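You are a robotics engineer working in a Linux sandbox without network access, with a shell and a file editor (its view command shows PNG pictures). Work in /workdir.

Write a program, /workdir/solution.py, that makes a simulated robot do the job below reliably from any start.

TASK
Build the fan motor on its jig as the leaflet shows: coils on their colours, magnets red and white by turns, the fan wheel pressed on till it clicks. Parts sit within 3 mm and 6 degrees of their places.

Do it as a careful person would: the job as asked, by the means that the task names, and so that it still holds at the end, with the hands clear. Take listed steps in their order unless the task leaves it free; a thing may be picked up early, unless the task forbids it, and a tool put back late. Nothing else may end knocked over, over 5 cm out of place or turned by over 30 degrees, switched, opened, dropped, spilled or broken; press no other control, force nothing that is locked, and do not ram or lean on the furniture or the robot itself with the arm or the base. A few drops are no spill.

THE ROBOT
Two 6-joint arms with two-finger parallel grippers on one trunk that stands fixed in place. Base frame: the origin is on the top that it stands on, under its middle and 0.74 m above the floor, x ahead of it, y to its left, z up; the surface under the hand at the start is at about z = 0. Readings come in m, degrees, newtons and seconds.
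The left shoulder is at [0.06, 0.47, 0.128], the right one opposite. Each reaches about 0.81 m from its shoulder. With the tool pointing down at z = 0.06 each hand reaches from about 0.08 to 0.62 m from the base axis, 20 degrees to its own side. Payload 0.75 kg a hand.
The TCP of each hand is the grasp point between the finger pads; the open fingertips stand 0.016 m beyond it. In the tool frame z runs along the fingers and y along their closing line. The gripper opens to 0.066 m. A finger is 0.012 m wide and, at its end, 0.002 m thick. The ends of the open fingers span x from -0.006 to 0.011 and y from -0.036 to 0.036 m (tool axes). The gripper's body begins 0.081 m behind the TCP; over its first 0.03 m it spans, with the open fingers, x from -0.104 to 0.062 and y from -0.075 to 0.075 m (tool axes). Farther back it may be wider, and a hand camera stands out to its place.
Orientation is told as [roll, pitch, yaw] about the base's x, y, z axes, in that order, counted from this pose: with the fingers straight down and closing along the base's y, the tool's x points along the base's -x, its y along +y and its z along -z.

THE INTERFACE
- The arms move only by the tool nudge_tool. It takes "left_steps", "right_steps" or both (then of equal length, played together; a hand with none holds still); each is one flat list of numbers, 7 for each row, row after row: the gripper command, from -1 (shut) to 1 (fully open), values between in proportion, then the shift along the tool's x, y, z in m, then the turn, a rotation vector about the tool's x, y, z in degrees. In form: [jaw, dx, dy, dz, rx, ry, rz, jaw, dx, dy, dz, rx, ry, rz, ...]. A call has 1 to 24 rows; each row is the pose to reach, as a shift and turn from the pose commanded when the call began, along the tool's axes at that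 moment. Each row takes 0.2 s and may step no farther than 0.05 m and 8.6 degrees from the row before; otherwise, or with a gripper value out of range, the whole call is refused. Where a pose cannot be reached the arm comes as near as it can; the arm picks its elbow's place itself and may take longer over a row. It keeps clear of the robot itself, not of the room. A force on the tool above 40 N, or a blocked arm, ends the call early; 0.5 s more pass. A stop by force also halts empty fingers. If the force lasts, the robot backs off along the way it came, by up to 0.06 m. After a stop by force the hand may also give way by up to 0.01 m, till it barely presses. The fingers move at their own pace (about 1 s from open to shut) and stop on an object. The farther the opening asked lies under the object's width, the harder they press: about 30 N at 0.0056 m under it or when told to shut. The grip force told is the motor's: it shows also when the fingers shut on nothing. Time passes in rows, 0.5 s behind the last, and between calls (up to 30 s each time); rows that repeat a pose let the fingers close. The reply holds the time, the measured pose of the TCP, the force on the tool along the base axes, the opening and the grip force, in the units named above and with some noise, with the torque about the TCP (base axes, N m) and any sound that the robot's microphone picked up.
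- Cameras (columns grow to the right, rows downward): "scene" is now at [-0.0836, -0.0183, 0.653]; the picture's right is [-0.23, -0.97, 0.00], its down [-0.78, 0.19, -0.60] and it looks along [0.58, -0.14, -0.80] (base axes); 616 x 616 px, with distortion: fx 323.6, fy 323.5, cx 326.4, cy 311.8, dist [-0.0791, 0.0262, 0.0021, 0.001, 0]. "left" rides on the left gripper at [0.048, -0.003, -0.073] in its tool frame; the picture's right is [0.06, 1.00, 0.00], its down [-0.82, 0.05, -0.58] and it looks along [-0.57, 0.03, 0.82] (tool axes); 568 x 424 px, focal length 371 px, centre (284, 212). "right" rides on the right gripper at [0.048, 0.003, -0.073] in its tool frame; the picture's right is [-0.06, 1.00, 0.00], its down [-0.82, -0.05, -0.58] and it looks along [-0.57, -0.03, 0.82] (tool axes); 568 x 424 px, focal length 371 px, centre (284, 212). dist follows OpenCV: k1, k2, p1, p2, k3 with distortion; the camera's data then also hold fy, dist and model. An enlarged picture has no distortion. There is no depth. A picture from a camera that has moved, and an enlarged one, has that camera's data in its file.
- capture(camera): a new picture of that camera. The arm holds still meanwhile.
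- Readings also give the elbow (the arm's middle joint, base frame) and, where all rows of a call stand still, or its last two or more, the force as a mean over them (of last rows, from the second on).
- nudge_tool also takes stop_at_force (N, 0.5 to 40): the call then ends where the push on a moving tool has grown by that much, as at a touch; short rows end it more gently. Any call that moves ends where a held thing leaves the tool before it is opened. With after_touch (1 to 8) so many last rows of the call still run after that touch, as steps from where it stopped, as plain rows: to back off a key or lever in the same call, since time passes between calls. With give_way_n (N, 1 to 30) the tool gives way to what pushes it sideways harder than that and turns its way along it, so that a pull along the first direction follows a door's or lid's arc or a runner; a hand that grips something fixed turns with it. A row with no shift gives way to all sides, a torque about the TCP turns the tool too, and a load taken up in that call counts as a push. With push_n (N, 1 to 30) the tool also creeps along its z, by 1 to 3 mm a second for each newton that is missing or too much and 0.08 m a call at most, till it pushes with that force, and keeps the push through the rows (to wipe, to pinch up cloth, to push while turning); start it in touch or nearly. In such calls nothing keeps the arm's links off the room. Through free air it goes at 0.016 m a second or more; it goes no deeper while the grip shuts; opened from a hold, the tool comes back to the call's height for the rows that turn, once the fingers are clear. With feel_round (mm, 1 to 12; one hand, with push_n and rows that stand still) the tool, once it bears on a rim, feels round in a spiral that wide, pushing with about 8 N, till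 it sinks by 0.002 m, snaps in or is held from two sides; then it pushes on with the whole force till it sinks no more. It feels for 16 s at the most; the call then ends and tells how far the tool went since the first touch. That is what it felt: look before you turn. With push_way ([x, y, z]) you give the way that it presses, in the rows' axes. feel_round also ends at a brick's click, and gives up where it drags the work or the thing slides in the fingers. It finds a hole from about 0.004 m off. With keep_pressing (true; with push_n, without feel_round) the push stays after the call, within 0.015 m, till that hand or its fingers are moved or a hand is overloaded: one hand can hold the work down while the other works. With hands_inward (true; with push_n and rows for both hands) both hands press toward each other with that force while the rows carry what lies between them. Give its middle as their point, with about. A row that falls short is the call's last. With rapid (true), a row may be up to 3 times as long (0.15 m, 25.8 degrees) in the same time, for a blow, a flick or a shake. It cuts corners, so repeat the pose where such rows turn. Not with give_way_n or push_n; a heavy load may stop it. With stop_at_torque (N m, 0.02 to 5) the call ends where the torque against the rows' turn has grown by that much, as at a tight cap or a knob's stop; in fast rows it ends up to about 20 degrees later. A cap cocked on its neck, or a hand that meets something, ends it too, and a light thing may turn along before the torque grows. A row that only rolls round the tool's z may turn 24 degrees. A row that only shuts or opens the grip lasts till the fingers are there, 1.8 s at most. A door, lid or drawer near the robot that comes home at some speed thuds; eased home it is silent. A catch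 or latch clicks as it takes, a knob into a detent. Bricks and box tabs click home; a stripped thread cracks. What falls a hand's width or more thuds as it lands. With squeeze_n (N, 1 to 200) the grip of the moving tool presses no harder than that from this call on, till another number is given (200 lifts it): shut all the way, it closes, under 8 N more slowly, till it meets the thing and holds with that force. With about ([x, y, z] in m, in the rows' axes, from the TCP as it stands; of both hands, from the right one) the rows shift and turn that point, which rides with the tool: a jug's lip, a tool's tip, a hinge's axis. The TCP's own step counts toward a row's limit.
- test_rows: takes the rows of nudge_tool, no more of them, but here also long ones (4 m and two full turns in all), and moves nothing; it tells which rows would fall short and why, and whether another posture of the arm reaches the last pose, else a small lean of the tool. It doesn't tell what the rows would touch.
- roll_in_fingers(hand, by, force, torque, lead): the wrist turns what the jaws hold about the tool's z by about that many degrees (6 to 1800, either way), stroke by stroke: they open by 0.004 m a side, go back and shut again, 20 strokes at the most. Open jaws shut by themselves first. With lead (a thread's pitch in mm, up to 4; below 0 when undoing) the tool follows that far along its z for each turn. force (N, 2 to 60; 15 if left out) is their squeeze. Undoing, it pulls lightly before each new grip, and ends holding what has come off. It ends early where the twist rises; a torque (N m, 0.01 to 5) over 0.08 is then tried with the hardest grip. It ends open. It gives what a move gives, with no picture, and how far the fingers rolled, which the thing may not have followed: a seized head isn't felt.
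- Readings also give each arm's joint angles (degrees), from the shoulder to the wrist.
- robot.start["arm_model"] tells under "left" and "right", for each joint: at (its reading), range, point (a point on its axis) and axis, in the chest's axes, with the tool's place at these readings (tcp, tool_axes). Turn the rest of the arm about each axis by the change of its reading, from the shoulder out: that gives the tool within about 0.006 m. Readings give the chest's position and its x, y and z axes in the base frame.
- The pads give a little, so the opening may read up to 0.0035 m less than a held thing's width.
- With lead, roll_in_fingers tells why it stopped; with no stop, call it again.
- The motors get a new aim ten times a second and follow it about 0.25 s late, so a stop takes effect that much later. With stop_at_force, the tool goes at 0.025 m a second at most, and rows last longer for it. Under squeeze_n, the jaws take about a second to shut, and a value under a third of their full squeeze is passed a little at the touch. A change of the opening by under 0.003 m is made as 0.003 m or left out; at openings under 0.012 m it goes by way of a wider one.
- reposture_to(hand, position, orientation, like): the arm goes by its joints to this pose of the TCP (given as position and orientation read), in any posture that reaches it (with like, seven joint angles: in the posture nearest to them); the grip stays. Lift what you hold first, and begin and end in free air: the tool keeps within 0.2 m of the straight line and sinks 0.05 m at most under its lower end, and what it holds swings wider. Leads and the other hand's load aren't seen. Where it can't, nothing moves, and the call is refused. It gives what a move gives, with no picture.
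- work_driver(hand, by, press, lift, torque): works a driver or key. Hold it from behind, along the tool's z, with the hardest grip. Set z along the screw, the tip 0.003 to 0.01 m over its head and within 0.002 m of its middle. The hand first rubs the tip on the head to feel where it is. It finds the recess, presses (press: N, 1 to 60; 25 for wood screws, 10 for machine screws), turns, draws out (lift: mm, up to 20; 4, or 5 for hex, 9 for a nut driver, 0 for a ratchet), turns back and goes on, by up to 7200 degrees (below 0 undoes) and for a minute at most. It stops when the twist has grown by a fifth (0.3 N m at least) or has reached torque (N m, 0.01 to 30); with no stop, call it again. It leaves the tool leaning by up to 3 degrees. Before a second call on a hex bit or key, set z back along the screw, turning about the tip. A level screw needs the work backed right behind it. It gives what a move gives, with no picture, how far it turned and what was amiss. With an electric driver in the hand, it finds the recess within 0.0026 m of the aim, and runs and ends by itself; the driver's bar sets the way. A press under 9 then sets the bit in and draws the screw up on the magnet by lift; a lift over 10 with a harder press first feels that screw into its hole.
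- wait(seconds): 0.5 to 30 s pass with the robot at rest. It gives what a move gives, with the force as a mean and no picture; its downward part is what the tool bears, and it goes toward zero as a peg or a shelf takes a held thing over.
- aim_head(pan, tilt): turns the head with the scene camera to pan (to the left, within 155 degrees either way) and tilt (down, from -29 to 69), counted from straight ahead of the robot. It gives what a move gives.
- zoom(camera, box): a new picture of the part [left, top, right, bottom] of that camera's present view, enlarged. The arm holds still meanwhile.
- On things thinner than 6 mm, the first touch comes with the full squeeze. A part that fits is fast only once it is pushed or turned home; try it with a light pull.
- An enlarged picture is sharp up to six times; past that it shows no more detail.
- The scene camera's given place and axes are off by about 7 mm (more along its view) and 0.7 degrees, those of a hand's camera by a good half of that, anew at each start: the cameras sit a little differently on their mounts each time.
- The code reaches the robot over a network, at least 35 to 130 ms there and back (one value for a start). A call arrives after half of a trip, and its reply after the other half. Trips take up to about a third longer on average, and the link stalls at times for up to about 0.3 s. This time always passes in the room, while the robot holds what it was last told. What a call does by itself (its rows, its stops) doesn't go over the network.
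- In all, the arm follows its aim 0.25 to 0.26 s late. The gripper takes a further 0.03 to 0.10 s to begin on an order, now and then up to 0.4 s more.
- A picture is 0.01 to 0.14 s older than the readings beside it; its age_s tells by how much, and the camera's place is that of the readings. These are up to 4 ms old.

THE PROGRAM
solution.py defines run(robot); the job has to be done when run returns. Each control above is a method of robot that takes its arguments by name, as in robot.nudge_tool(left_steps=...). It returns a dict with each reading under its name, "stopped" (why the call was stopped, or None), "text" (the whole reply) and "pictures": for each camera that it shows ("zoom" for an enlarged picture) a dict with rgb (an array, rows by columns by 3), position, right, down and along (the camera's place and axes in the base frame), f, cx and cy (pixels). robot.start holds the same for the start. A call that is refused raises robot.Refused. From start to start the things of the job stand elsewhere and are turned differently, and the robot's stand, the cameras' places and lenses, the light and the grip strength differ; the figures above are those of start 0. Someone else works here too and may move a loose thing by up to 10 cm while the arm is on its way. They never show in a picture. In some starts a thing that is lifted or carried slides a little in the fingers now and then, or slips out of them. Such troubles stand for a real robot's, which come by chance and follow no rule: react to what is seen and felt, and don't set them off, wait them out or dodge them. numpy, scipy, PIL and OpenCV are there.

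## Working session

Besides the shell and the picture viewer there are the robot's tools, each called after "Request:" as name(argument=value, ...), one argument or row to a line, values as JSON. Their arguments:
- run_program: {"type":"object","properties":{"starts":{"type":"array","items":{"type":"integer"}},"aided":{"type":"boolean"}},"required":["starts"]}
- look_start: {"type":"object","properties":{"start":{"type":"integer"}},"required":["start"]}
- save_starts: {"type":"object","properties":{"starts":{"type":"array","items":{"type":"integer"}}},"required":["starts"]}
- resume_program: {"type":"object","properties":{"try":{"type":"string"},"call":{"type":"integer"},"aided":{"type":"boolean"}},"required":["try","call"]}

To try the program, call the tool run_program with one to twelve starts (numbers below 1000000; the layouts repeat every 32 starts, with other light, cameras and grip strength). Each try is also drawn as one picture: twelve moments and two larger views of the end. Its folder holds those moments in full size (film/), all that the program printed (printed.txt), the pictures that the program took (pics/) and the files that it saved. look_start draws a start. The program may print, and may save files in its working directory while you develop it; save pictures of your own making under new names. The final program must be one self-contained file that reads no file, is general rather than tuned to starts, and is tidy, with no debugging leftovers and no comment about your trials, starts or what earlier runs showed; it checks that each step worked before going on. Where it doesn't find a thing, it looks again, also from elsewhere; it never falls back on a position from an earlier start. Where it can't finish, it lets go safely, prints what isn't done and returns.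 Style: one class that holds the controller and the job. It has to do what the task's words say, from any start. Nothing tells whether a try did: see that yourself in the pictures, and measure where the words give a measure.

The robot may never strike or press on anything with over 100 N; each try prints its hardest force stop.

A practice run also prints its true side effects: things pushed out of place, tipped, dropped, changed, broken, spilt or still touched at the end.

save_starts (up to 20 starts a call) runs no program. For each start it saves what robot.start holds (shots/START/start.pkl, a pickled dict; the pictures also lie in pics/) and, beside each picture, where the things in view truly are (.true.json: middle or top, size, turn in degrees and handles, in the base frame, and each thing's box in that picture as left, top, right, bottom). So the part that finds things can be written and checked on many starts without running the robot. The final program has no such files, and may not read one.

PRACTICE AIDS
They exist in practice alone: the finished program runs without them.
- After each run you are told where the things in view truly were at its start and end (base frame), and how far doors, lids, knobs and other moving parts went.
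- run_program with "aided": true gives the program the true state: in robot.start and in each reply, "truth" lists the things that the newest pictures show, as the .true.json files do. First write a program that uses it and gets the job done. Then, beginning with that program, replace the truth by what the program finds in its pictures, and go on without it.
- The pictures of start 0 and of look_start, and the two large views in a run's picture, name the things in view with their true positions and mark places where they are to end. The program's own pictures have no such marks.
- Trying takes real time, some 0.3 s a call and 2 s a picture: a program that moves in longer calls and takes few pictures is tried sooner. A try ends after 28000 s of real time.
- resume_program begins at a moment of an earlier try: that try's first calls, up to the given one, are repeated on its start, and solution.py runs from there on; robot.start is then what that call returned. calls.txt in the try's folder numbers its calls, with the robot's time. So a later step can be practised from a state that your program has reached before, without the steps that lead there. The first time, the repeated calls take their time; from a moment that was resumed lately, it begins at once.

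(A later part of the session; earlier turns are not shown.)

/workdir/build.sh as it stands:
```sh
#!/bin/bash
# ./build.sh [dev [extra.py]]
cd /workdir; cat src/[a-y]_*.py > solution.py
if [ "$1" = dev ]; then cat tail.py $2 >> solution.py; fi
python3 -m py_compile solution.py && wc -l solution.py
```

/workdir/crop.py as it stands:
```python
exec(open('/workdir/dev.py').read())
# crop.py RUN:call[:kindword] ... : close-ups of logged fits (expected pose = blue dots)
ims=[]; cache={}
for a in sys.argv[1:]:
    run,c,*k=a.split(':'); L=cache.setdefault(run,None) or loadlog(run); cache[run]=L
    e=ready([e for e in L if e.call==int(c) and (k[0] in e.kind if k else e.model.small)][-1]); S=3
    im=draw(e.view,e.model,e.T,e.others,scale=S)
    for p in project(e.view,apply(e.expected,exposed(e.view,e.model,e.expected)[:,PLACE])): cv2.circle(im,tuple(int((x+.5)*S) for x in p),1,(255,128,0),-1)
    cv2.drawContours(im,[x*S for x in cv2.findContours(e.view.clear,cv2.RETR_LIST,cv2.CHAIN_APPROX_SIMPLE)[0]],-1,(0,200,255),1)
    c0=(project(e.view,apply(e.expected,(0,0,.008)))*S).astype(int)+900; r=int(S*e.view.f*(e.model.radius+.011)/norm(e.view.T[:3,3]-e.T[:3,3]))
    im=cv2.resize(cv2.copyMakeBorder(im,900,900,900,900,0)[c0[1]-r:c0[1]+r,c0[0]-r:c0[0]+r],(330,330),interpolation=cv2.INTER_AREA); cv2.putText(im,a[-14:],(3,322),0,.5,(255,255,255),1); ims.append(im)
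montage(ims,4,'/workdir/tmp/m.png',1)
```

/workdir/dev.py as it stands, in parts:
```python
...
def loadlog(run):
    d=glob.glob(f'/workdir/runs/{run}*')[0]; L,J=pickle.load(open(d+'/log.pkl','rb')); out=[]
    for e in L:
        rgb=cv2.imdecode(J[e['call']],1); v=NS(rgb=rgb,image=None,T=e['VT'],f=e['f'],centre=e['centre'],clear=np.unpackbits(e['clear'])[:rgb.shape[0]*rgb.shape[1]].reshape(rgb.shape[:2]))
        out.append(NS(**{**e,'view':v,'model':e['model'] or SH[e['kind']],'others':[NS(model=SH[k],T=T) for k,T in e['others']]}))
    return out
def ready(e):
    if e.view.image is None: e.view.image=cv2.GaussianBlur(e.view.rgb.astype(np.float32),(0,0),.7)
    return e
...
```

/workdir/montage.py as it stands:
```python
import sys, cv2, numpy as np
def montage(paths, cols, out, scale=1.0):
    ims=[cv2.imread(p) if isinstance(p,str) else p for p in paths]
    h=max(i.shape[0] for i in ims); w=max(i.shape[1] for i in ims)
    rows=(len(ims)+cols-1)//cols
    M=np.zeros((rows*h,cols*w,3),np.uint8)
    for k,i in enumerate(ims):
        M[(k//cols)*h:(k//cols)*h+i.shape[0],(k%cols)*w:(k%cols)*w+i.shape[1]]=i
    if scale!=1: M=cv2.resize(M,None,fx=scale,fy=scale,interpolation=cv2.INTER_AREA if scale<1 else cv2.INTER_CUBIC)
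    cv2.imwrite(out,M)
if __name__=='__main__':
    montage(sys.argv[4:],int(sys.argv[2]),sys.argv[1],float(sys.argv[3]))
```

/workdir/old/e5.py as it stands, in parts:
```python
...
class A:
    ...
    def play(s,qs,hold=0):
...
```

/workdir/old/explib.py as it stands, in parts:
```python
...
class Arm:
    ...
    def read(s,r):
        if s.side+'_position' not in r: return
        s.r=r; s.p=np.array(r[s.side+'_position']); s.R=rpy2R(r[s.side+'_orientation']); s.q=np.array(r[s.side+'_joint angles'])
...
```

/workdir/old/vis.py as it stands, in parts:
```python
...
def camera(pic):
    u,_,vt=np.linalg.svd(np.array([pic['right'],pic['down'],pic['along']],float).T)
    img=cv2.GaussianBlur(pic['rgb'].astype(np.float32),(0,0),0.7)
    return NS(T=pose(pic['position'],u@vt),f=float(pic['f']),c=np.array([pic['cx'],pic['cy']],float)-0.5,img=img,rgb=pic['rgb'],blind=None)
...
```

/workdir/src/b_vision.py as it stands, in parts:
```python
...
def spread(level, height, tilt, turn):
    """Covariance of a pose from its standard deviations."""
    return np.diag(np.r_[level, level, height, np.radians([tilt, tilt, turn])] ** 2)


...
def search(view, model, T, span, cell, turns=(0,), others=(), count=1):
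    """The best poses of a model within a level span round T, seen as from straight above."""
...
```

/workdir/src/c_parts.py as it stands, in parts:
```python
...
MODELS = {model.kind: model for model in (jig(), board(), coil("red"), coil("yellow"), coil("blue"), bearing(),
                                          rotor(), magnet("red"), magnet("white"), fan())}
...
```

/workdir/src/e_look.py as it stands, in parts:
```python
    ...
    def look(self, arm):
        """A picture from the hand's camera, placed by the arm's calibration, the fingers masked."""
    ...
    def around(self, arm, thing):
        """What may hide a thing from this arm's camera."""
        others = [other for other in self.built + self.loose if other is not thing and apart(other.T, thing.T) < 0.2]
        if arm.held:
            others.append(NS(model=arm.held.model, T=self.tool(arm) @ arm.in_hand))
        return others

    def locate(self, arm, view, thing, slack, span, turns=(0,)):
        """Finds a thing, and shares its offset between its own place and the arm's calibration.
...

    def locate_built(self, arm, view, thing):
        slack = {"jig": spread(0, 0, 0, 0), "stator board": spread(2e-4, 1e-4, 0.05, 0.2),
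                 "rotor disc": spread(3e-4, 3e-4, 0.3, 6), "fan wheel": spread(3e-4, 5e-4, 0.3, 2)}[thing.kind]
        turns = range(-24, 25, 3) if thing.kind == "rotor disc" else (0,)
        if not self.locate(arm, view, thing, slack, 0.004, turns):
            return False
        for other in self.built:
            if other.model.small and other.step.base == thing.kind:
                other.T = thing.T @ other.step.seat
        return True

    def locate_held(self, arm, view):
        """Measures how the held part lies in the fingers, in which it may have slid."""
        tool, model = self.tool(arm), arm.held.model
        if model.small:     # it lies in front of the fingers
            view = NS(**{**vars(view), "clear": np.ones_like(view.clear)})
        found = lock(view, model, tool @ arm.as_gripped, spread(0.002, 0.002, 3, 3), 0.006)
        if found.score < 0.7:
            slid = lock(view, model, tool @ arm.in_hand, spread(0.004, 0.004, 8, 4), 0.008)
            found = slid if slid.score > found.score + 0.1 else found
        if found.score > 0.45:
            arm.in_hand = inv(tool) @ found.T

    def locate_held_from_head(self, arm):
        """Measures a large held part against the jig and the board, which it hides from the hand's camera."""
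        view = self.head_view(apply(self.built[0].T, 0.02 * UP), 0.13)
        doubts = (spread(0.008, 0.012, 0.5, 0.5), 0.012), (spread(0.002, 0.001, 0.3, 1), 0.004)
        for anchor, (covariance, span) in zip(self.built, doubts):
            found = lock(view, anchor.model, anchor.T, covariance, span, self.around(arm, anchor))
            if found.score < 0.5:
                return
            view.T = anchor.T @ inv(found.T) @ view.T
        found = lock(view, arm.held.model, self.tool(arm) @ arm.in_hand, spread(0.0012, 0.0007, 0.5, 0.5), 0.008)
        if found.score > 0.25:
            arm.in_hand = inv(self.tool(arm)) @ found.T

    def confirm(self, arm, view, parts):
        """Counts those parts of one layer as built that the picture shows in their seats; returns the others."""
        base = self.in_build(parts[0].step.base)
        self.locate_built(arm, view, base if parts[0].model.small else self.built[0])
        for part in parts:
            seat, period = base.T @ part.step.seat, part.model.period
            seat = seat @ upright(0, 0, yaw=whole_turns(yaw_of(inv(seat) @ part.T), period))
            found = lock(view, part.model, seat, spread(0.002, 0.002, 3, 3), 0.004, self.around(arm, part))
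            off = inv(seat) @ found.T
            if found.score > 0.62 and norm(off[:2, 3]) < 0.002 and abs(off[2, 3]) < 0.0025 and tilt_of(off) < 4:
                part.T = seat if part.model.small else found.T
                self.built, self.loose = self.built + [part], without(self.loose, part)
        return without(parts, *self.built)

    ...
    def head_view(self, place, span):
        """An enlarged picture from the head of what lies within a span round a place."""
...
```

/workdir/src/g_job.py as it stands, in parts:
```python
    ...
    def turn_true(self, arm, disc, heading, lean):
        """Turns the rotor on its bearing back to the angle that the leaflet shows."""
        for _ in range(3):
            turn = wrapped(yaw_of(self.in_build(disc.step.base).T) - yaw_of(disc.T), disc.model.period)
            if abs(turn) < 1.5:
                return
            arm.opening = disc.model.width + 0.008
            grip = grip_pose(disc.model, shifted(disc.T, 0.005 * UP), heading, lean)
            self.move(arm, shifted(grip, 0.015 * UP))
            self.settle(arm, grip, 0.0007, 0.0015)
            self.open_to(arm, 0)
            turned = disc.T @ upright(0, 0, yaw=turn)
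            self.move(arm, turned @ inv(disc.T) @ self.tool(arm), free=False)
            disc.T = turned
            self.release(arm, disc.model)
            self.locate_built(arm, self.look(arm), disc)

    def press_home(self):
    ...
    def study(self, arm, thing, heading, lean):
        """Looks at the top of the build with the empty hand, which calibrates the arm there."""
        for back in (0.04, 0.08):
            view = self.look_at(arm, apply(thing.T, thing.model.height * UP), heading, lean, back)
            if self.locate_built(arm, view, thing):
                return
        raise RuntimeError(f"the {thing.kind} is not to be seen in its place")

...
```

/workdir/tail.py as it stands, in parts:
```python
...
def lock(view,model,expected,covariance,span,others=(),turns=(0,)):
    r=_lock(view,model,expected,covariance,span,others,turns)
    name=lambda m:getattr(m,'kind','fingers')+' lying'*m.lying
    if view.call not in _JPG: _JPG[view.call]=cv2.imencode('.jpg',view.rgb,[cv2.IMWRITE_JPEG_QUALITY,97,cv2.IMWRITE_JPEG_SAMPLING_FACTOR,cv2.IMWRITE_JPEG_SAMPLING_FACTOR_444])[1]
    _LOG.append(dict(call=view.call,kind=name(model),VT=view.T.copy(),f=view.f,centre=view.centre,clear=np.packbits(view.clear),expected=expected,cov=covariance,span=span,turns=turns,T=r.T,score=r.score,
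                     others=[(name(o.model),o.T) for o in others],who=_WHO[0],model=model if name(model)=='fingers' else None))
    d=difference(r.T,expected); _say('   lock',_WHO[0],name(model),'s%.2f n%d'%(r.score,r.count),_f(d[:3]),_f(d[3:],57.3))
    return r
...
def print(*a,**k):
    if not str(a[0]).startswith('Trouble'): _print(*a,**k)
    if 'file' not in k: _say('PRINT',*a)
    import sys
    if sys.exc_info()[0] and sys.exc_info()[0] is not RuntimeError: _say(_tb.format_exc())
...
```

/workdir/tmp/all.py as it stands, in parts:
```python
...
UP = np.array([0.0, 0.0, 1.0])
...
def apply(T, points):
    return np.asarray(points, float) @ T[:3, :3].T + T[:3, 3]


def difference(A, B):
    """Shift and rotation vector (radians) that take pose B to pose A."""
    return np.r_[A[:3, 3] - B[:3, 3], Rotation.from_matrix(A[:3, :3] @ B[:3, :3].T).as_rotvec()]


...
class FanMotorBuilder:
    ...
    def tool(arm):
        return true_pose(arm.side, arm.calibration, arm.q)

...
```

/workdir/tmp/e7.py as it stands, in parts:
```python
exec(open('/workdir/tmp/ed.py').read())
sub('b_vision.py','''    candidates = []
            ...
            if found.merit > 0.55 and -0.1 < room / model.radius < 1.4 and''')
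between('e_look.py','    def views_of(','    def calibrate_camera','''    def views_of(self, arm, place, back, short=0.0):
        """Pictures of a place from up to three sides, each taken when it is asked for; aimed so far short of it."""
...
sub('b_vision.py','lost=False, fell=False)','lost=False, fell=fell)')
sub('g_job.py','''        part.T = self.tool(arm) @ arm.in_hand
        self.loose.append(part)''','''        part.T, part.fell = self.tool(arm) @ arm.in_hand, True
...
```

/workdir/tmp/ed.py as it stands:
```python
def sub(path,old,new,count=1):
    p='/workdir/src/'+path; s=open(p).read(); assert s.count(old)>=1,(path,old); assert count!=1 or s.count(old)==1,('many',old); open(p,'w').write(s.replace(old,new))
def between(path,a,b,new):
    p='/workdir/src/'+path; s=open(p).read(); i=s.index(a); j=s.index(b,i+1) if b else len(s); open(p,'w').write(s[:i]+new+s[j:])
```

View /workdir/runs/036_start47/film.png

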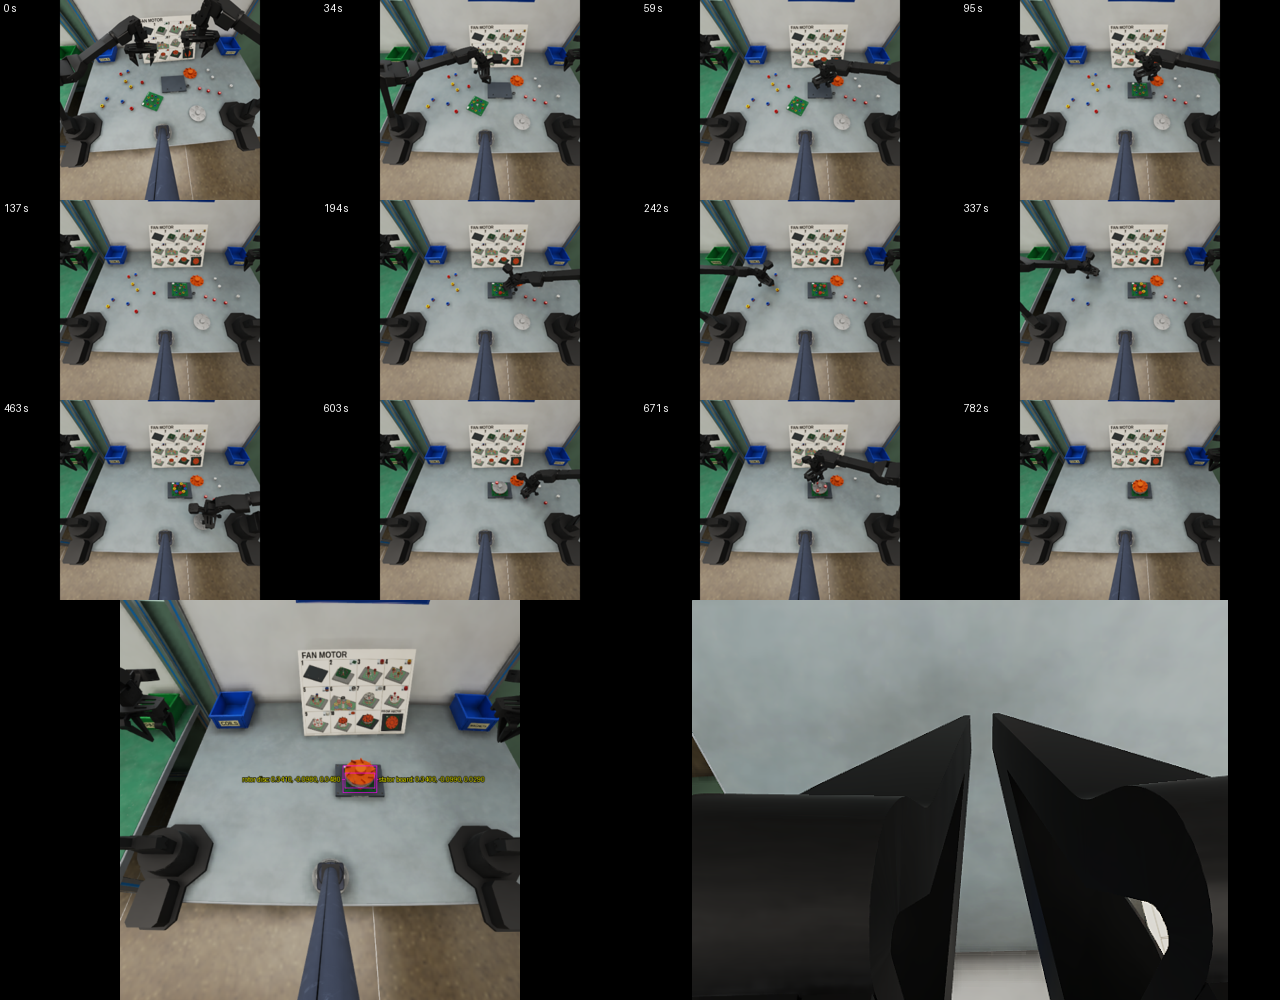

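```bash
cd /workdir && awk -F'[# ]' '$2>=415 && $2<=462' runs/036_start48/log.txt | cut -c1-170; python3 crop.py 036_start48:433:rotor 036_start48:436:rotor 036_start48:438:rotor 036_start48:440:rotor
```

```text
#415    gap 0.0 -> 29.0 [-1.3 -0.2 -0.7]
#417    lock locate_held rotor disc s0.79 n112 [0.0 -0.4 0.7] [0.0 -0.1 0.1]
#420    lock locate_held rotor disc s0.79 n113 [-0.2 -0.5 0.8] [-0.0 -0.1 0.2]
#421    lock locate_held_from_head jig s0.93 n229 [1.2 0.1 -1.8] [0.3 -0.5 0.0]
#421    lock locate_held_from_head stator board s0.83 n86 [0.4 -0.9 -0.2] [0.1 -0.0 -0.1]
#421    lock locate_held_from_head rotor disc s0.54 n129 [0.6 1.3 0.2] [-0.0 -0.0 -0.1]
#422    settle 1 [0.3 0.2 0.4]
#423    lock locate_held rotor disc s0.77 n111 [-0.2 -0.5 0.8] [-0.0 -0.1 0.2]
#424    lock locate_held_from_head jig s0.91 n229 [1.3 0.1 -1.9] [0.3 -0.5 0.0]
#424    lock locate_held_from_head stator board s0.87 n78 [0.4 -1.0 -0.2] [0.0 -0.0 -0.1]
#424    lock locate_held_from_head rotor disc s0.55 n130 [0.5 1.1 0.1] [0.1 -0.0 -0.1]
#425    settle 1 [0.2 0.3 -0.9]
#429    lower 4 floor 0 [-0.2 0.3 0.2] F [0.9, 2.5, -0.4]
#430    gap 35.0 -> 35.0 [0.0 0.4 1.2]
#433    lock locate_built jig s0.98 n163 [-1.5 -0.9 0.2] [-0.1 0.1 0.1]
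#433    lock confirm rotor disc s0.93 n212 [1.1 -1.7 -0.5] [0.1 -0.1 0.0]
#433 NOT SEATED rotor disc [344.5 -3.5 35.2] 0 []
#433 PRINT Trouble: the rotor disc is not seen in its seat.
#433 FREE_HANDS [('left', None, 65.8), ('right', None, 66.0)]
#436    lock locate_built jig s0.95 n217 [-0.5 -0.2 -0.3] [-0.1 -0.1 0.0]
#436    lock confirm rotor disc s0.94 n219 [0.9 -2.1 -0.2] [0.2 -0.1 0.1]
#436 NOT SEATED rotor disc [344.5 -3.5 35.2] 0 []
#438    lock locate_built jig s0.98 n290 [1.2 0.9 0.3] [-0.0 -0.1 0.1]
#438    lock confirm rotor disc s0.88 n211 [1.3 -1.7 -0.8] [0.4 0.3 0.1]
#438 NOT SEATED rotor disc [344.5 -3.5 35.2] 0 []
#440    lock locate_built jig s0.92 n224 [0.2 0.2 0.4] [0.0 0.0 -0.1]
#440    lock confirm rotor disc s0.93 n222 [0.9 -1.6 -0.3] [-0.1 -0.0 -0.1]
#440 SEATED rotor disc [345.6 -5.3 34.7] 0 []
#440 HUNTED rotor disc [346 -5 35] -> [] built t=689
#451 survey missing [] [('jig', '[345 -4]', 0), ('fan wheel', '[362 -190]', 0), ('white magnet', '[166 -244]', 0), ('red magnet', '[273 -205]', 0), ('red magnet', '[458 -
#456    lock locate_loose red magnet s0.98 n68 [-0.1 -1.2 -0.2] [1.2 -1.0 0.0]
#456 PICK red magnet right [273 -206 -0] cost 6.0 lean 8 pick 50 place 60 lift 0 t=716
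#458    lock locate_loose red magnet s0.95 n68 [0.1 0.0 -0.5] [1.1 -1.1 0.0]
#460    settle 2 [-1.1 0.0 0.4]
#461    gap 0.0 -> 18.4 [-0.4 -0.6 -0.9]
```

```bash
cd /workdir && cat > tmp/drift.py <<'E'
import glob,re,sys
for d in sorted(sum((glob.glob(f'runs/{r}_*') for r in sys.argv[1:]),[])):
    L=open(d+'/log.txt').read().split('\n'); cur=None; out={}
    for l in L:
        m=re.match(r'#\d+ PICK (\w+ ?\w*)',l)
        if m: cur=m.group(1).split()[0]
        m=re.search(r'lock (confirm|locate_held_from_head) (stator board|rotor disc|fan wheel) s([\d.]+) n\d+ \[([^\]]*)\]',l)
        if m and cur in('rotor','fan','stator'):
            k=(cur,m.group(1)[-4:],m.group(2).split()[0])
            if k[1]=='head' and k[2]==cur=='stator': continue
            out.setdefault(k,m.group(4).rsplit(' ',1)[0]+'(%s)'%m.group(3))
    g=lambda *k:out.get(k,'-').ljust(16)
    print(d[5:].ljust(13),'Bconf',g('stator','firm','stator'),'| hB',g('rotor','head','stator'),'Rconf',g('rotor','firm','rotor'),'| hB',g('fan','head','stator'),'hF',g('fan','head','fan'),'Fconf',g('fan','firm','fan'))
E
python3 tmp/drift.py 030 031 032 036
```

```text
030_start160  Bconf 0.3 0.7(0.97)    | hB -                Rconf 0.5 0.1(0.90)    | hB -                hF 0.0 0.5(0.65)    Fconf 0.0 0.7(0.86)   
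030_start161  Bconf -0.4 -0.5(0.98)  | hB -                Rconf -0.9 0.7(0.91)   | hB -                hF 0.3 0.2(0.65)    Fconf -0.2 0.3(0.89)  
030_start162  Bconf 0.1 -0.4(0.92)   | hB -                Rconf 0.1 0.4(0.89)    | hB -                hF 0.4 -0.5(0.51)   Fconf 0.8 0.3(0.89)   
030_start163  Bconf -0.0 -0.2(0.97)  | hB -                Rconf 0.4 -1.3(0.87)   | hB -                hF -0.8 0.7(0.54)   Fconf -0.5 0.5(0.92)  
030_start164  Bconf -0.1 -0.1(0.98)  | hB -                Rconf -0.1 0.0(0.95)   | hB -                hF 0.5 0.3(0.62)    Fconf 0.3 0.3(0.84)   
030_start165  Bconf 0.3 -0.5(0.95)   | hB -                Rconf -0.0 -0.1(0.86)  | hB -                hF -0.7 0.2(0.63)   Fconf -0.7 -0.6(0.86) 
030_start166  Bconf 0.1 -0.6(0.96)   | hB -                Rconf -0.4 -0.3(0.93)  | hB -                hF 0.4 0.8(0.65)    Fconf 0.2 0.1(0.78)   
030_start167  Bconf 0.4 0.1(0.98)    | hB -                Rconf 0.5 -0.1(0.94)   | hB -                hF -0.7 0.7(0.55)   Fconf 0.8 -0.7(0.86)  
030_start168  Bconf 0.3 -1.4(0.97)   | hB -                Rconf -0.6 0.6(0.95)   | hB -                hF 0.6 1.6(0.66)    Fconf 0.6 0.3(0.86)   
030_start169  Bconf 1.9 4.3(0.20)    | hB -                Rconf -                | hB -                hF -                Fconf -               
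030_start170  Bconf 0.5 0.4(0.96)    | hB -                Rconf 0.5 0.3(0.97)    | hB -                hF -0.4 -0.0(0.65)  Fconf -0.7 -0.7(0.89) 
030_start171  Bconf -0.1 0.4(0.96)   | hB -                Rconf 1.3 -0.6(0.93)   | hB -                hF -0.1 -0.2(0.53)  Fconf 0.3 -0.9(0.79)  
031_start168  Bconf 0.9 -0.2(0.03)   | hB 0.3 0.6(0.81)    Rconf -4.1 1.0(0.24)   | hB 0.3 0.6(0.86)    hF -0.7 -0.2(0.68)  Fconf 0.5 0.5(0.81)   
031_start169  Bconf -0.0 -0.7(0.98)  | hB -                Rconf -1.5 -3.4(0.26)  | hB -                hF -                Fconf -               
031_start195  Bconf 0.1 0.1(0.96)    | hB -0.0 0.6(0.81)   Rconf 0.2 0.2(0.87)    | hB -0.1 0.5(0.81)   hF -0.7 -0.7(0.56)  Fconf 0.5 0.7(0.88)   
031_start199  Bconf -5.1 -2.1(0.08)  | hB 0.2 -0.3(0.88)   Rconf 0.4 -1.0(0.95)   | hB 0.1 -0.3(0.87)   hF -1.1 0.3(0.53)   Fconf 0.7 0.1(0.85)   
031_start203  Bconf -0.0 -0.2(0.97)  | hB -                Rconf 3.0 -0.6(0.16)   | hB -                hF -                Fconf -               
031_start98   Bconf 0.4 0.2(0.93)    | hB 0.0 -0.1(0.79)   Rconf 1.4 -3.0(0.26)   | hB -                hF -                Fconf -               
032_start192  Bconf 0.1 0.4(0.97)    | hB -0.6 -0.1(0.82)  Rconf 1.7 4.7(0.24)    | hB -0.6 -0.1(0.87)  hF 0.3 0.2(0.56)    Fconf 2.6 -2.3(0.31)  
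032_start193  Bconf -1.6 -2.8(0.08)  | hB 0.2 -0.1(0.87)   Rconf -2.8 -2.5(0.25)  | hB -                hF -                Fconf -4.1 3.2(0.31)  
032_start194  Bconf 0.0 -0.8(0.97)   | hB -0.0 -0.0(0.84)  Rconf -2.8 2.4(0.18)   | hB -0.0 -0.1(0.87)  hF -0.4 -0.6(0.65)  Fconf -4.0 -0.3(0.35) 
032_start196  Bconf -0.7 7.4(0.11)   | hB 0.4 -0.3(0.82)   Rconf -3.6 -1.6(0.22)  | hB -                hF -                Fconf 0.2 -5.0(0.29)  
032_start197  Bconf 0.4 -0.5(0.96)   | hB -0.6 0.8(0.78)   Rconf -1.9 -1.8(0.21)  | hB -                hF -                Fconf -2.6 3.2(0.26)  
032_start198  Bconf -0.2 0.6(0.98)   | hB 0.1 0.1(0.79)    Rconf -1.8 -2.3(0.22)  | hB -                hF -                Fconf -               
032_start200  Bconf 0.4 1.1(0.93)    | hB -0.5 -0.4(0.87)  Rconf -1.2 0.1(0.87)   | hB -0.7 -0.3(0.89)  hF 1.0 0.5(0.68)    Fconf -6.2 3.9(0.27)  
032_start202  Bconf 0.5 0.2(0.97)    | hB -0.8 -0.0(0.86)  Rconf -3.9 -2.3(0.22)  | hB -                hF -                Fconf -               
036_start44   Bconf 0.3 0.6(0.96)    | hB -0.3 -0.3(0.85)  Rconf -0.8 -0.7(0.93)  | hB -0.4 -0.3(0.91)  hF 0.8 0.1(0.63)    Fconf 0.1 0.4(0.85)   
036_start45   Bconf -0.4 -0.0(0.98)  | hB -0.3 -0.0(0.87)  Rconf 0.0 -0.4(0.89)   | hB -0.2 -0.0(0.88)  hF 0.4 0.5(0.70)    Fconf -0.7 -0.6(0.95) 
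036_start46   Bconf 0.4 0.4(0.93)    | hB -0.1 0.1(0.77)   Rconf 0.1 0.1(0.93)    | hB -0.3 -0.3(0.83)  hF 0.8 0.4(0.70)    Fconf -0.2 0.7(0.77)  
036_start47   Bconf 0.1 -0.2(0.99)   | hB 0.1 0.5(0.90)    Rconf 1.8 -3.0(0.29)   | hB 0.1 0.5(0.93)    hF -0.2 -0.3(0.67)  Fconf -0.2 0.3(0.93)  
036_start48   Bconf -0.5 0.1(0.95)   | hB 0.4 -0.9(0.83)   Rconf 1.1 -1.7(0.93)   | hB 0.5 -1.1(0.86)   hF -1.1 0.6(0.57)   Fconf 0.0 -0.4(0.89)  
```

```bash
cd /workdir && cat dev.py; cat tmp/scores.py | head -30; cat crop.py | head -30
```

```text
import glob,json,pickle,sys,time,os
open('/workdir/tmp/all.py','w').write(''.join(open(_f).read() for _f in sorted(glob.glob('/workdir/src/[a-y]_*.py')))); exec(compile(open('/workdir/tmp/all.py').read(),'/workdir/tmp/all.py','exec'))
from montage import montage
np.set_printoptions(suppress=True,linewidth=200,precision=2,floatmode='fixed',sign=' ')
def loadpic(path):
    d=json.load(open(path[:-4]+'.json')); d['rgb']=cv2.imread(path)[...,::-1].copy(); return d
def mkview(p):
    v=view_of(p); v.rgb=np.asarray(p['rgb']); return v
def darkblind(v):
    m=(v.image.max(2)<30)&(v.image.max(2)-v.image.min(2)<8)
    m=cv2.morphologyEx(m.astype(np.uint8),cv2.MORPH_OPEN,np.ones((25,25),np.uint8)); v.clear[cv2.dilate(m,np.ones((13,13),np.uint8))>0]=0; return v
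def draw(v,model,T,others=(),scale=1,img=None):
    im=np.ascontiguousarray(cv2.resize(v.rgb[...,::-1],None,fx=scale,fy=scale,interpolation=cv2.INTER_CUBIC)) if img is None else img
    E=exposed(v,model,T,others)
    if len(E): E=E[in_picture(v,apply(T,E[:,PLACE]))]
    if len(E)==0: return im
    f,n,w=find_edges(v,E,T,2); uv=project(v,apply(T,E[:,PLACE])); r=((f-uv)*n).sum(1)
    for p,ri,wi in zip(uv,r,w): cv2.circle(im,tuple(int(x) for x in np.round(((p+.5)*scale-.5)*4)),3,(0,255,0) if abs(ri)<1 and wi>.3 else (255,0,255),-1,cv2.LINE_AA,2)
    return im
def ortho(v,T,z,half,cell):
    s=np.arange(-half,half,cell)+cell/2; P=np.dstack(np.broadcast_arrays(-s[:,None],-s[None,:],z))
    return np.ascontiguousarray(cv2.remap(v.rgb,project(v,apply(T,P)).astype(np.float32),None,cv2.INTER_CUBIC)[...,::-1])
def refine(model,obs,fixed=(),rounds=3,reach=3,sig=2.0):
    """obs: list of NS(view,T,expected,cov,others). Per edge group: inward and z offset (mm)."""
    from scipy.optimize import least_squares
    from scipy.sparse import lil_matrix
    E0=np.c_[model.edges,np.zeros(len(model.edges))]
    key=np.round(np.c_[E0[:,2]*1e3,E0[:,CUE],E0[:,WEIGHT],E0[:,SIDE],np.abs(E0[:,TANGENT][:,0])==1,np.abs(E0[:,TANGENT][:,1])==1],2)
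    keys,g=np.unique(key,axis=0,return_inverse=True); E0[:,14]=g.ravel(); G=len(keys); x=np.zeros((G,2))
    def moved(E,x):
        E=E.copy(); k=E[:,14].astype(int); E[:,PLACE]+=1e-3*(-x[k,:1]*E[:,INWARD]+x[k,1:]*UP); return E
    for rd in range(rounds):
        m=NS(**{**vars(model),'edges':moved(E0,x)}); H=np.zeros((2*G,2*G)); b=np.zeros(2*G); st=np.zeros((G,3))
        for o in obs:
            r=fit(o.view,m,o.T,o.expected,o.cov,o.others,(reach+2,reach)); o.T=r.T; o.score=r.score
            E=exposed(o.view,m,o.T,o.others); E=E[in_picture(o.view,apply(o.T,E[:,PLACE]))]
            f,n,w=find_edges(o.view,E,o.T,reach); P=apply(o.T,E[:,PLACE]); miss=((f-project(o.view,P))*n).sum(1); q=apply(inv(o.view.T),P)
            S=(np.c_[n,-(n*q[:,:2]).sum(1)/q[:,2]]*o.view.f/q[:,2:])@o.view.T[:3,:3].T; Jp=np.c_[S,np.cross(P-o.T[:3,3],S)]
            k=E[:,14].astype(int); Jx=np.zeros((len(E),2*G)); i=np.arange(len(E))
            Jx[i,2*k]=-(S*(E[:,INWARD]@o.T[:3,:3].T)).sum(1)*1e-3; Jx[i,2*k+1]=S@o.T[:3,2]*1e-3
            ww=w/(1+(miss/(1.0 if rd<rounds-1 else .5))**2); A=Jp.T@(Jp*ww[:,None])+inv(o.cov); B=Jx.T@(Jp*ww[:,None])
            H+=Jx.T@(Jx*ww[:,None])-B@np.linalg.solve(A,B.T); b+=Jx.T@(ww*miss)-B@np.linalg.solve(A,Jp.T@(ww*miss)-inv(o.cov)@difference(o.T,o.expected))
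            np.add.at(st,k,np.c_[np.ones(len(E)),w*(abs(miss)<1),w])
        pr=np.ones((G,2))/sig**2
        for k,j in fixed: pr[k,j]=1e9
        H+=np.diag(pr.ravel()); x+=np.linalg.solve(H,b-(pr*x).ravel()).reshape(G,2)
    sd=np.sqrt(np.diag(inv(H))).reshape(G,2)
    for k in range(G): print(k,keys[k],'out,dz',x[k],'sd',sd[k],'n %d match %.2f strength %.2f'%(st[k,0],st[k,1]/max(1,st[k,0]),st[k,2]/max(1,st[k,0])))
    return NS(**{**vars(model),'edges':moved(E0,x)})
SH={m.kind+' lying'*m.lying:m for m in SHAPES}
def loadlog(run):
    d=glob.glob(f'/workdir/runs/{run}*')[0]; L,J=pickle.load(open(d+'/log.pkl','rb')); out=[]
    for e in L:
        rgb=cv2.imdecode(J[e['call']],1); v=NS(rgb=rgb,image=None,T=e['VT'],f=e['f'],centre=e['centre'],clear=np.unpackbits(e['clear'])[:rgb.shape[0]*rgb.shape[1]].reshape(rgb.shape[:2]))
        out.append(NS(**{**e,'view':v,'model':e['model'] or SH[e['kind']],'others':[NS(model=SH[k],T=T) for k,T in e['others']]}))
    return out
def ready(e):
    if e.view.image is None: e.view.image=cv2.GaussianBlur(e.view.rgb.astype(np.float32),(0,0),.7)
    return e
def show(L,calls,cols=3,scale=.75,out='/workdir/tmp/m.png'):
    ims=[]
    for c in calls:
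        im=None
        for e in L:
            if e.call==c: im=draw(ready(e).view,e.model,e.T,e.others,img=im); v=e.view
        if im is None: continue
        cv2.drawContours(im,cv2.findContours(v.clear,cv2.RETR_LIST,cv2.CHAIN_APPROX_SIMPLE)[0],-1,(255,200,0),1)
        cv2.putText(im,str(c),(5,415),0,.7,(255,255,255),2); ims.append(im)
    if os.path.exists(out): os.remove(out)
    montage(ims,cols,out,scale)
import glob,re,sys,collections,numpy as np
S=collections.defaultdict(list)
for f in sorted(glob.glob('runs/%s_*/log.txt'%sys.argv[1])):
    seen=set()
    for l in open(f):
        m=re.match(r'#(\d+) +lock (\w*) (.*) s([\d.]+) n(\d+)',l)
        if m and ((m[1],m[3]) not in seen or m[2]=='confirm'): seen.add((m[1],m[3])); S[m[3],m[2]].append((float(m[4]),int(m[5])))
for k in sorted(S):
    a=np.array(S[k]); print('%-14s %-16s n=%3d'%(*k,len(a)),'lowest',np.sort(a[:,0])[:4],'p10 %.2f med %.2f'%tuple(np.percentile(a[:,0],[10,50])),'count min',int(np.sort(a[:,1])[0]),int(np.percentile(a[:,1],10)))
exec(open('/workdir/dev.py').read())
# crop.py RUN:call[:kindword] ... : close-ups of logged fits (expected pose = blue dots)
ims=[]; cache={}
for a in sys.argv[1:]:
    run,c,*k=a.split(':'); L=cache.setdefault(run,None) or loadlog(run); cache[run]=L
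    e=ready([e for e in L if e.call==int(c) and (k[0] in e.kind if k else e.model.small)][-1]); S=3
    im=draw(e.view,e.model,e.T,e.others,scale=S)
    for p in project(e.view,apply(e.expected,exposed(e.view,e.model,e.expected)[:,PLACE])): cv2.circle(im,tuple(int((x+.5)*S) for x in p),1,(255,128,0),-1)
    cv2.drawContours(im,[x*S for x in cv2.findContours(e.view.clear,cv2.RETR_LIST,cv2.CHAIN_APPROX_SIMPLE)[0]],-1,(0,200,255),1)
    c0=(project(e.view,apply(e.expected,(0,0,.008)))*S).astype(int)+900; r=int(S*e.view.f*(e.model.radius+.011)/norm(e.view.T[:3,3]-e.T[:3,3]))
    im=cv2.resize(cv2.copyMakeBorder(im,900,900,900,900,0)[c0[1]-r:c0[1]+r,c0[0]-r:c0[0]+r],(330,330),interpolation=cv2.INTER_AREA); cv2.putText(im,a[-14:],(3,322),0,.5,(255,255,255),1); ims.append(im)
montage(ims,4,'/workdir/tmp/m.png',1)
```

```bash
cd /workdir && cat > tmp/rel.py <<'E'
exec(open('/workdir/dev.py').read())
for d in sorted(sum((glob.glob(f'runs/{r}_*') for r in sys.argv[1:]),[])):
    L=loadlog(os.path.basename(d)); J=[e for e in L if e.kind=='jig'][-1].expected; row=[]
    for kind,base in(('rotor disc','stator board'),('fan wheel','rotor disc')):
        H=[i for i,e in enumerate(L) if e.kind==kind and e.who=='locate_held_from_head']
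        if not H: continue
        i=H[0]; st=[e for e in L[:i] if e.kind==base and e.who=='locate_built'][-1]; ready(st)
        others=st.others+[NS(model=st.model,T=st.T)]; others=[o for o in others if o.model.kind!='jig']
        J0=st.T@inv(st.expected)@J       # the jig as the base's estimate has it
        r=lock(st.view,MODELS['jig'],J0,spread(.002,.001,.3,.5),.004,others)
        b=J@inv(r.T)@st.T
        hb=[e for e in L[max(0,i-2):i] if e.kind=='stator board' and e.who=='locate_held_from_head']
        c=[e for e in L[i:] if e.kind==kind and e.who=='confirm'][0]
        row.append('%s jig s%.2f n%3d base-est %s head %s conf %s'%(base[:5],r.score,r.count,difference(b,st.expected)[:3]*1e3,hb and base!='rotor disc' and difference(hb[0].T,hb[0].expected)[:2]*1e3,difference(c.T,c.expected)[:2]*1e3))
    print(d[5:].ljust(13),' | '.join(row))
E
python3 tmp/rel.py 030 036
```

```text
030_start160  stato jig s0.98 n144 base-est [ 0.02 -0.27  0.09] head [] conf [ 0.50  0.06] | rotor jig s0.94 n151 base-est [-0.53  0.68 -0.16] head [] conf [ 0.03  0.72]
030_start161  stato jig s0.99 n147 base-est [ 0.41  1.09 -0.10] head [] conf [-0.88  0.70] | rotor jig s0.94 n161 base-est [ 0.05  0.22 -0.23] head [] conf [-0.19  0.31]
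030_start162  stato jig s0.99 n180 base-est [ 0.16 -0.04 -0.20] head [] conf [ 0.05  0.37] | rotor jig s0.92 n124 base-est [ 0.49 -0.49 -0.06] head [] conf [ 0.75  0.29]
030_start163  stato jig s0.99 n127 base-est [-0.09 -0.21 -0.15] head [] conf [ 0.37 -1.30] | rotor jig s0.97 n142 base-est [-0.71  0.98 -0.18] head [] conf [-0.49  0.50]
030_start164  stato jig s0.93 n144 base-est [ 0.10  0.95  0.18] head [] conf [-0.14  0.04] | rotor jig s0.91 n133 base-est [ 0.24  0.25  0.05] head [] conf [ 0.27  0.26]
030_start165  stato jig s0.99 n130 base-est [-0.73  0.49  0.00] head [] conf [-0.04 -0.11] | rotor jig s0.95 n157 base-est [-0.95  0.06 -0.00] head [] conf [-0.68 -0.59]
030_start166  stato jig s0.93 n120 base-est [-0.22  1.11  0.16] head [] conf [-0.43 -0.35] | rotor jig s0.87 n134 base-est [ 0.64  0.92  0.05] head [] conf [ 0.16  0.07]
030_start167  stato jig s0.98 n194 base-est [ 0.21 -0.21 -0.29] head [] conf [ 0.53 -0.13] | rotor jig s0.92 n135 base-est [-0.03  0.38 -0.36] head [] conf [ 0.81 -0.70]
030_start168  stato jig s0.84 n129 base-est [-0.40  1.89 -0.12] head [] conf [-0.63  0.55] | rotor jig s0.82 n124 base-est [ 0.52  1.15 -0.22] head [] conf [ 0.60  0.31]
030_start169  
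030_start170  stato jig s0.93 n177 base-est [ 0.03 -0.32 -0.30] head [] conf [ 0.54  0.34] | rotor jig s0.93 n160 base-est [-0.29  0.17 -0.14] head [] conf [-0.70 -0.73]
030_start171  stato jig s0.87 n145 base-est [ 0.56 -0.28 -0.28] head [] conf [ 1.30 -0.61] | rotor jig s0.73 n 65 base-est [-0.04 -0.52  0.71] head [] conf [ 0.33 -0.88]
036_start44   stato jig s0.98 n156 base-est [-0.25 -0.12 -0.08] head [-0.30 -0.32] conf [-0.76 -0.73] | rotor jig s0.95 n167 base-est [ 0.27  0.16 -0.18] head False conf [ 0.13  0.44]
036_start45   stato jig s0.87 n121 base-est [-0.18 -0.19 -0.12] head [-0.27 -0.02] conf [ 0.04 -0.45] | rotor jig s0.95 n174 base-est [ 0.09  0.33 -0.21] head False conf [-0.72 -0.57]
036_start46   stato jig s0.79 n143 base-est [ 0.02  0.02 -0.26] head [-0.12  0.14] conf [ 0.09  0.07] | rotor jig s0.77 n126 base-est [ 0.10  0.20 -0.08] head False conf [-0.21  0.74]
036_start47   stato jig s0.99 n176 base-est [ 0.12  0.53 -0.22] head [ 0.09  0.46] conf [ 0.49  0.95] | rotor jig s0.97 n168 base-est [-0.05  0.36 -0.52] head False conf [-0.19  0.31]
036_start48   stato jig s0.99 n160 base-est [ 0.46 -0.82 -0.05] head [ 0.40 -0.95] conf [ 1.08 -1.72] | rotor jig s0.94 n119 base-est [ 0.10  0.31 -0.75] head False conf [ 0.05 -0.40]
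```

```bash
cd /workdir && python3 - <<'E'
exec(open('/workdir/tmp/ed.py').read())
sub('e_look.py','''    def locate_built(self, arm, view, thing):
''','''    def locate_built(self, arm, view, thing, play=0.0):
''')
sub('e_look.py','''        if not self.locate(arm, view, thing, slack, 0.004, turns):
''','''        if not self.locate(arm, view, thing, slack + spread(play, 0, 0, 0), 0.004, turns):
''')
sub('e_look.py','''    def locate_held(self, arm, view):
''','''    def locate_on_jig(self, arm, view, thing):
        """Calibrates the arm on the jig, then finds where a large part has shifted to within its play."""
        found = self.locate_built(arm, view, self.built[0])
        return found if thing is self.built[0] else self.locate_built(arm, view, thing, 0.002 if found else 0)

    def locate_held(self, arm, view):
''')
between('e_look.py','''    def locate_held_from_head(self, arm):''','''    def confirm(self''','''    def locate_held_from_head(self, arm):
        """Measures a large held part against the jig, which it hides from the hand's camera."""
        jig = self.built[0]
        view = self.head_view(apply(jig.T, 0.02 * UP), 0.13)
        found = lock(view, jig.model, jig.T, spread(0.008, 0.012, 0.5, 0.5), 0.012, self.around(arm, jig))
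        if found.score < 0.5:
            return
        view.T = jig.T @ inv(found.T) @ view.T
        found = lock(view, arm.held.model, self.tool(arm) @ arm.in_hand, spread(0.0012, 0.0007, 0.5, 0.5), 0.008)
        if found.score > 0.25:
            arm.in_hand = inv(self.tool(arm)) @ found.T

''')
sub('e_look.py','''            off = inv(seat) @ found.T
            if found.score > 0.62 and norm(off[:2, 3]) < 0.002 and''','''            off, play = inv(seat) @ found.T, 0.002 if part.model.small else 0.0035
            if found.score > 0.62 and norm(off[:2, 3]) < play and''')
sub('g_job.py','''            self.locate_built(arm, self.look(arm), disc)
''','''            self.locate_on_jig(arm, self.look(arm), disc)
''')
sub('g_job.py','''            if self.locate_built(arm, view, thing):
''','''            if self.locate_on_jig(arm, view, thing):
''')
E
diff old/src_034/e_look.py src/e_look.py; python3 - <<'E'
import re,glob,numpy as np
for kind in('coil','magnet','bearing'):
    A=[]
    for f in glob.glob('/workdir/runs/03[06]_*/log.txt'):
        for l in open(f):
            m=re.search(r'lock confirm \w* ?%s s([\d.]+) n(\d+) \[([^\]]*)\] \[([^\]]*)\]'%kind,l)
            if m and '169' not in f: A.append([float(m[1]),*map(float,m[3].split()),*map(float,m[4].split())])
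    A=np.array(A); G=A[A[:,0]>.62]; print(kind,len(A),len(G),'lat',np.sort(np.hypot(G[:,1],G[:,2]))[-6:].round(2),'z',np.sort(abs(G[:,3]))[-6:],'tilt',np.sort(np.hypot(G[:,4],G[:,5]))[-6:].round(1),'score',np.sort(A[:,0])[:12])
E
```

```text
120c120
<     def locate_built(self, arm, view, thing):
---
>     def locate_built(self, arm, view, thing, play=0.0):
124c124
<         if not self.locate(arm, view, thing, slack, 0.004, turns):
---
>         if not self.locate(arm, view, thing, slack + spread(play, 0, 0, 0), 0.004, turns):
130a131,135
>     def locate_on_jig(self, arm, view, thing):
>         """Calibrates the arm on the jig, then finds where a large part has shifted to within its play."""
>         found = self.locate_built(arm, view, self.built[0])
>         return found if thing is self.built[0] else self.locate_built(arm, view, thing, 0.002 if found else 0)
> 
144,151c149,155
<         """Measures a large held part against the jig and the board, which it hides from the hand's camera."""
<         view = self.head_view(apply(self.built[0].T, 0.02 * UP), 0.13)
<         doubts = (spread(0.008, 0.012, 0.5, 0.5), 0.012), (spread(0.002, 0.001, 0.3, 1), 0.004)
<         for anchor, (covariance, span) in zip(self.built, doubts):
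<             found = lock(view, anchor.model, anchor.T, covariance, span, self.around(arm, anchor))
<             if found.score < 0.5:
<                 return
<             view.T = anchor.T @ inv(found.T) @ view.T
---
>         """Measures a large held part against the jig, which it hides from the hand's camera."""
>         jig = self.built[0]
>         view = self.head_view(apply(jig.T, 0.02 * UP), 0.13)
>         found = lock(view, jig.model, jig.T, spread(0.008, 0.012, 0.5, 0.5), 0.012, self.around(arm, jig))
>         if found.score < 0.5:
>             return
>         view.T = jig.T @ inv(found.T) @ view.T
164,165c168,169
<             off = inv(seat) @ found.T
<             if found.score > 0.62 and norm(off[:2, 3]) < 0.002 and abs(off[2, 3]) < 0.0025 and tilt_of(off) < 4:
---
>             off, play = inv(seat) @ found.T, 0.002 if part.model.small else 0.0035
>             if found.score > 0.62 and norm(off[:2, 3]) < play and abs(off[2, 3]) < 0.0025 and tilt_of(off) < 4:
coil 306 306 lat [1.02 1.08 1.14 1.21 1.28 1.34] z [1.2 1.3 1.4 1.5 1.5 1.5] tilt [1.8 1.9 1.9 1.9 1.9 2.4] score [0.82 0.83 0.84 0.84 0.84 0.85 0.86 0.86 0.86 0.87 0.87 0.87]
magnet 198 198 lat [0.91 0.92 0.92 0.95 0.95 1.04] z [0.9 0.9 0.9 1.  1.  1.2] tilt [1.9 1.9 2.  2.  2.  2. ] score [0.8  0.81 0.83 0.85 0.85 0.85 0.87 0.88 0.9  0.9  0.91 0.91]
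bearing 34 34 lat [0.57 0.58 0.61 0.63 0.73 0.81] z [1.2 1.2 1.3 1.3 1.3 1.8] tilt [1.8 1.9 2.  2.1 2.1 2.2] score [0.76 0.82 0.83 0.89 0.9  0.9  0.9  0.92 0.93 0.93 0.94 0.94]
```

```bash
cd /workdir && ./build.sh dev
```

```text
1654 solution.py
```

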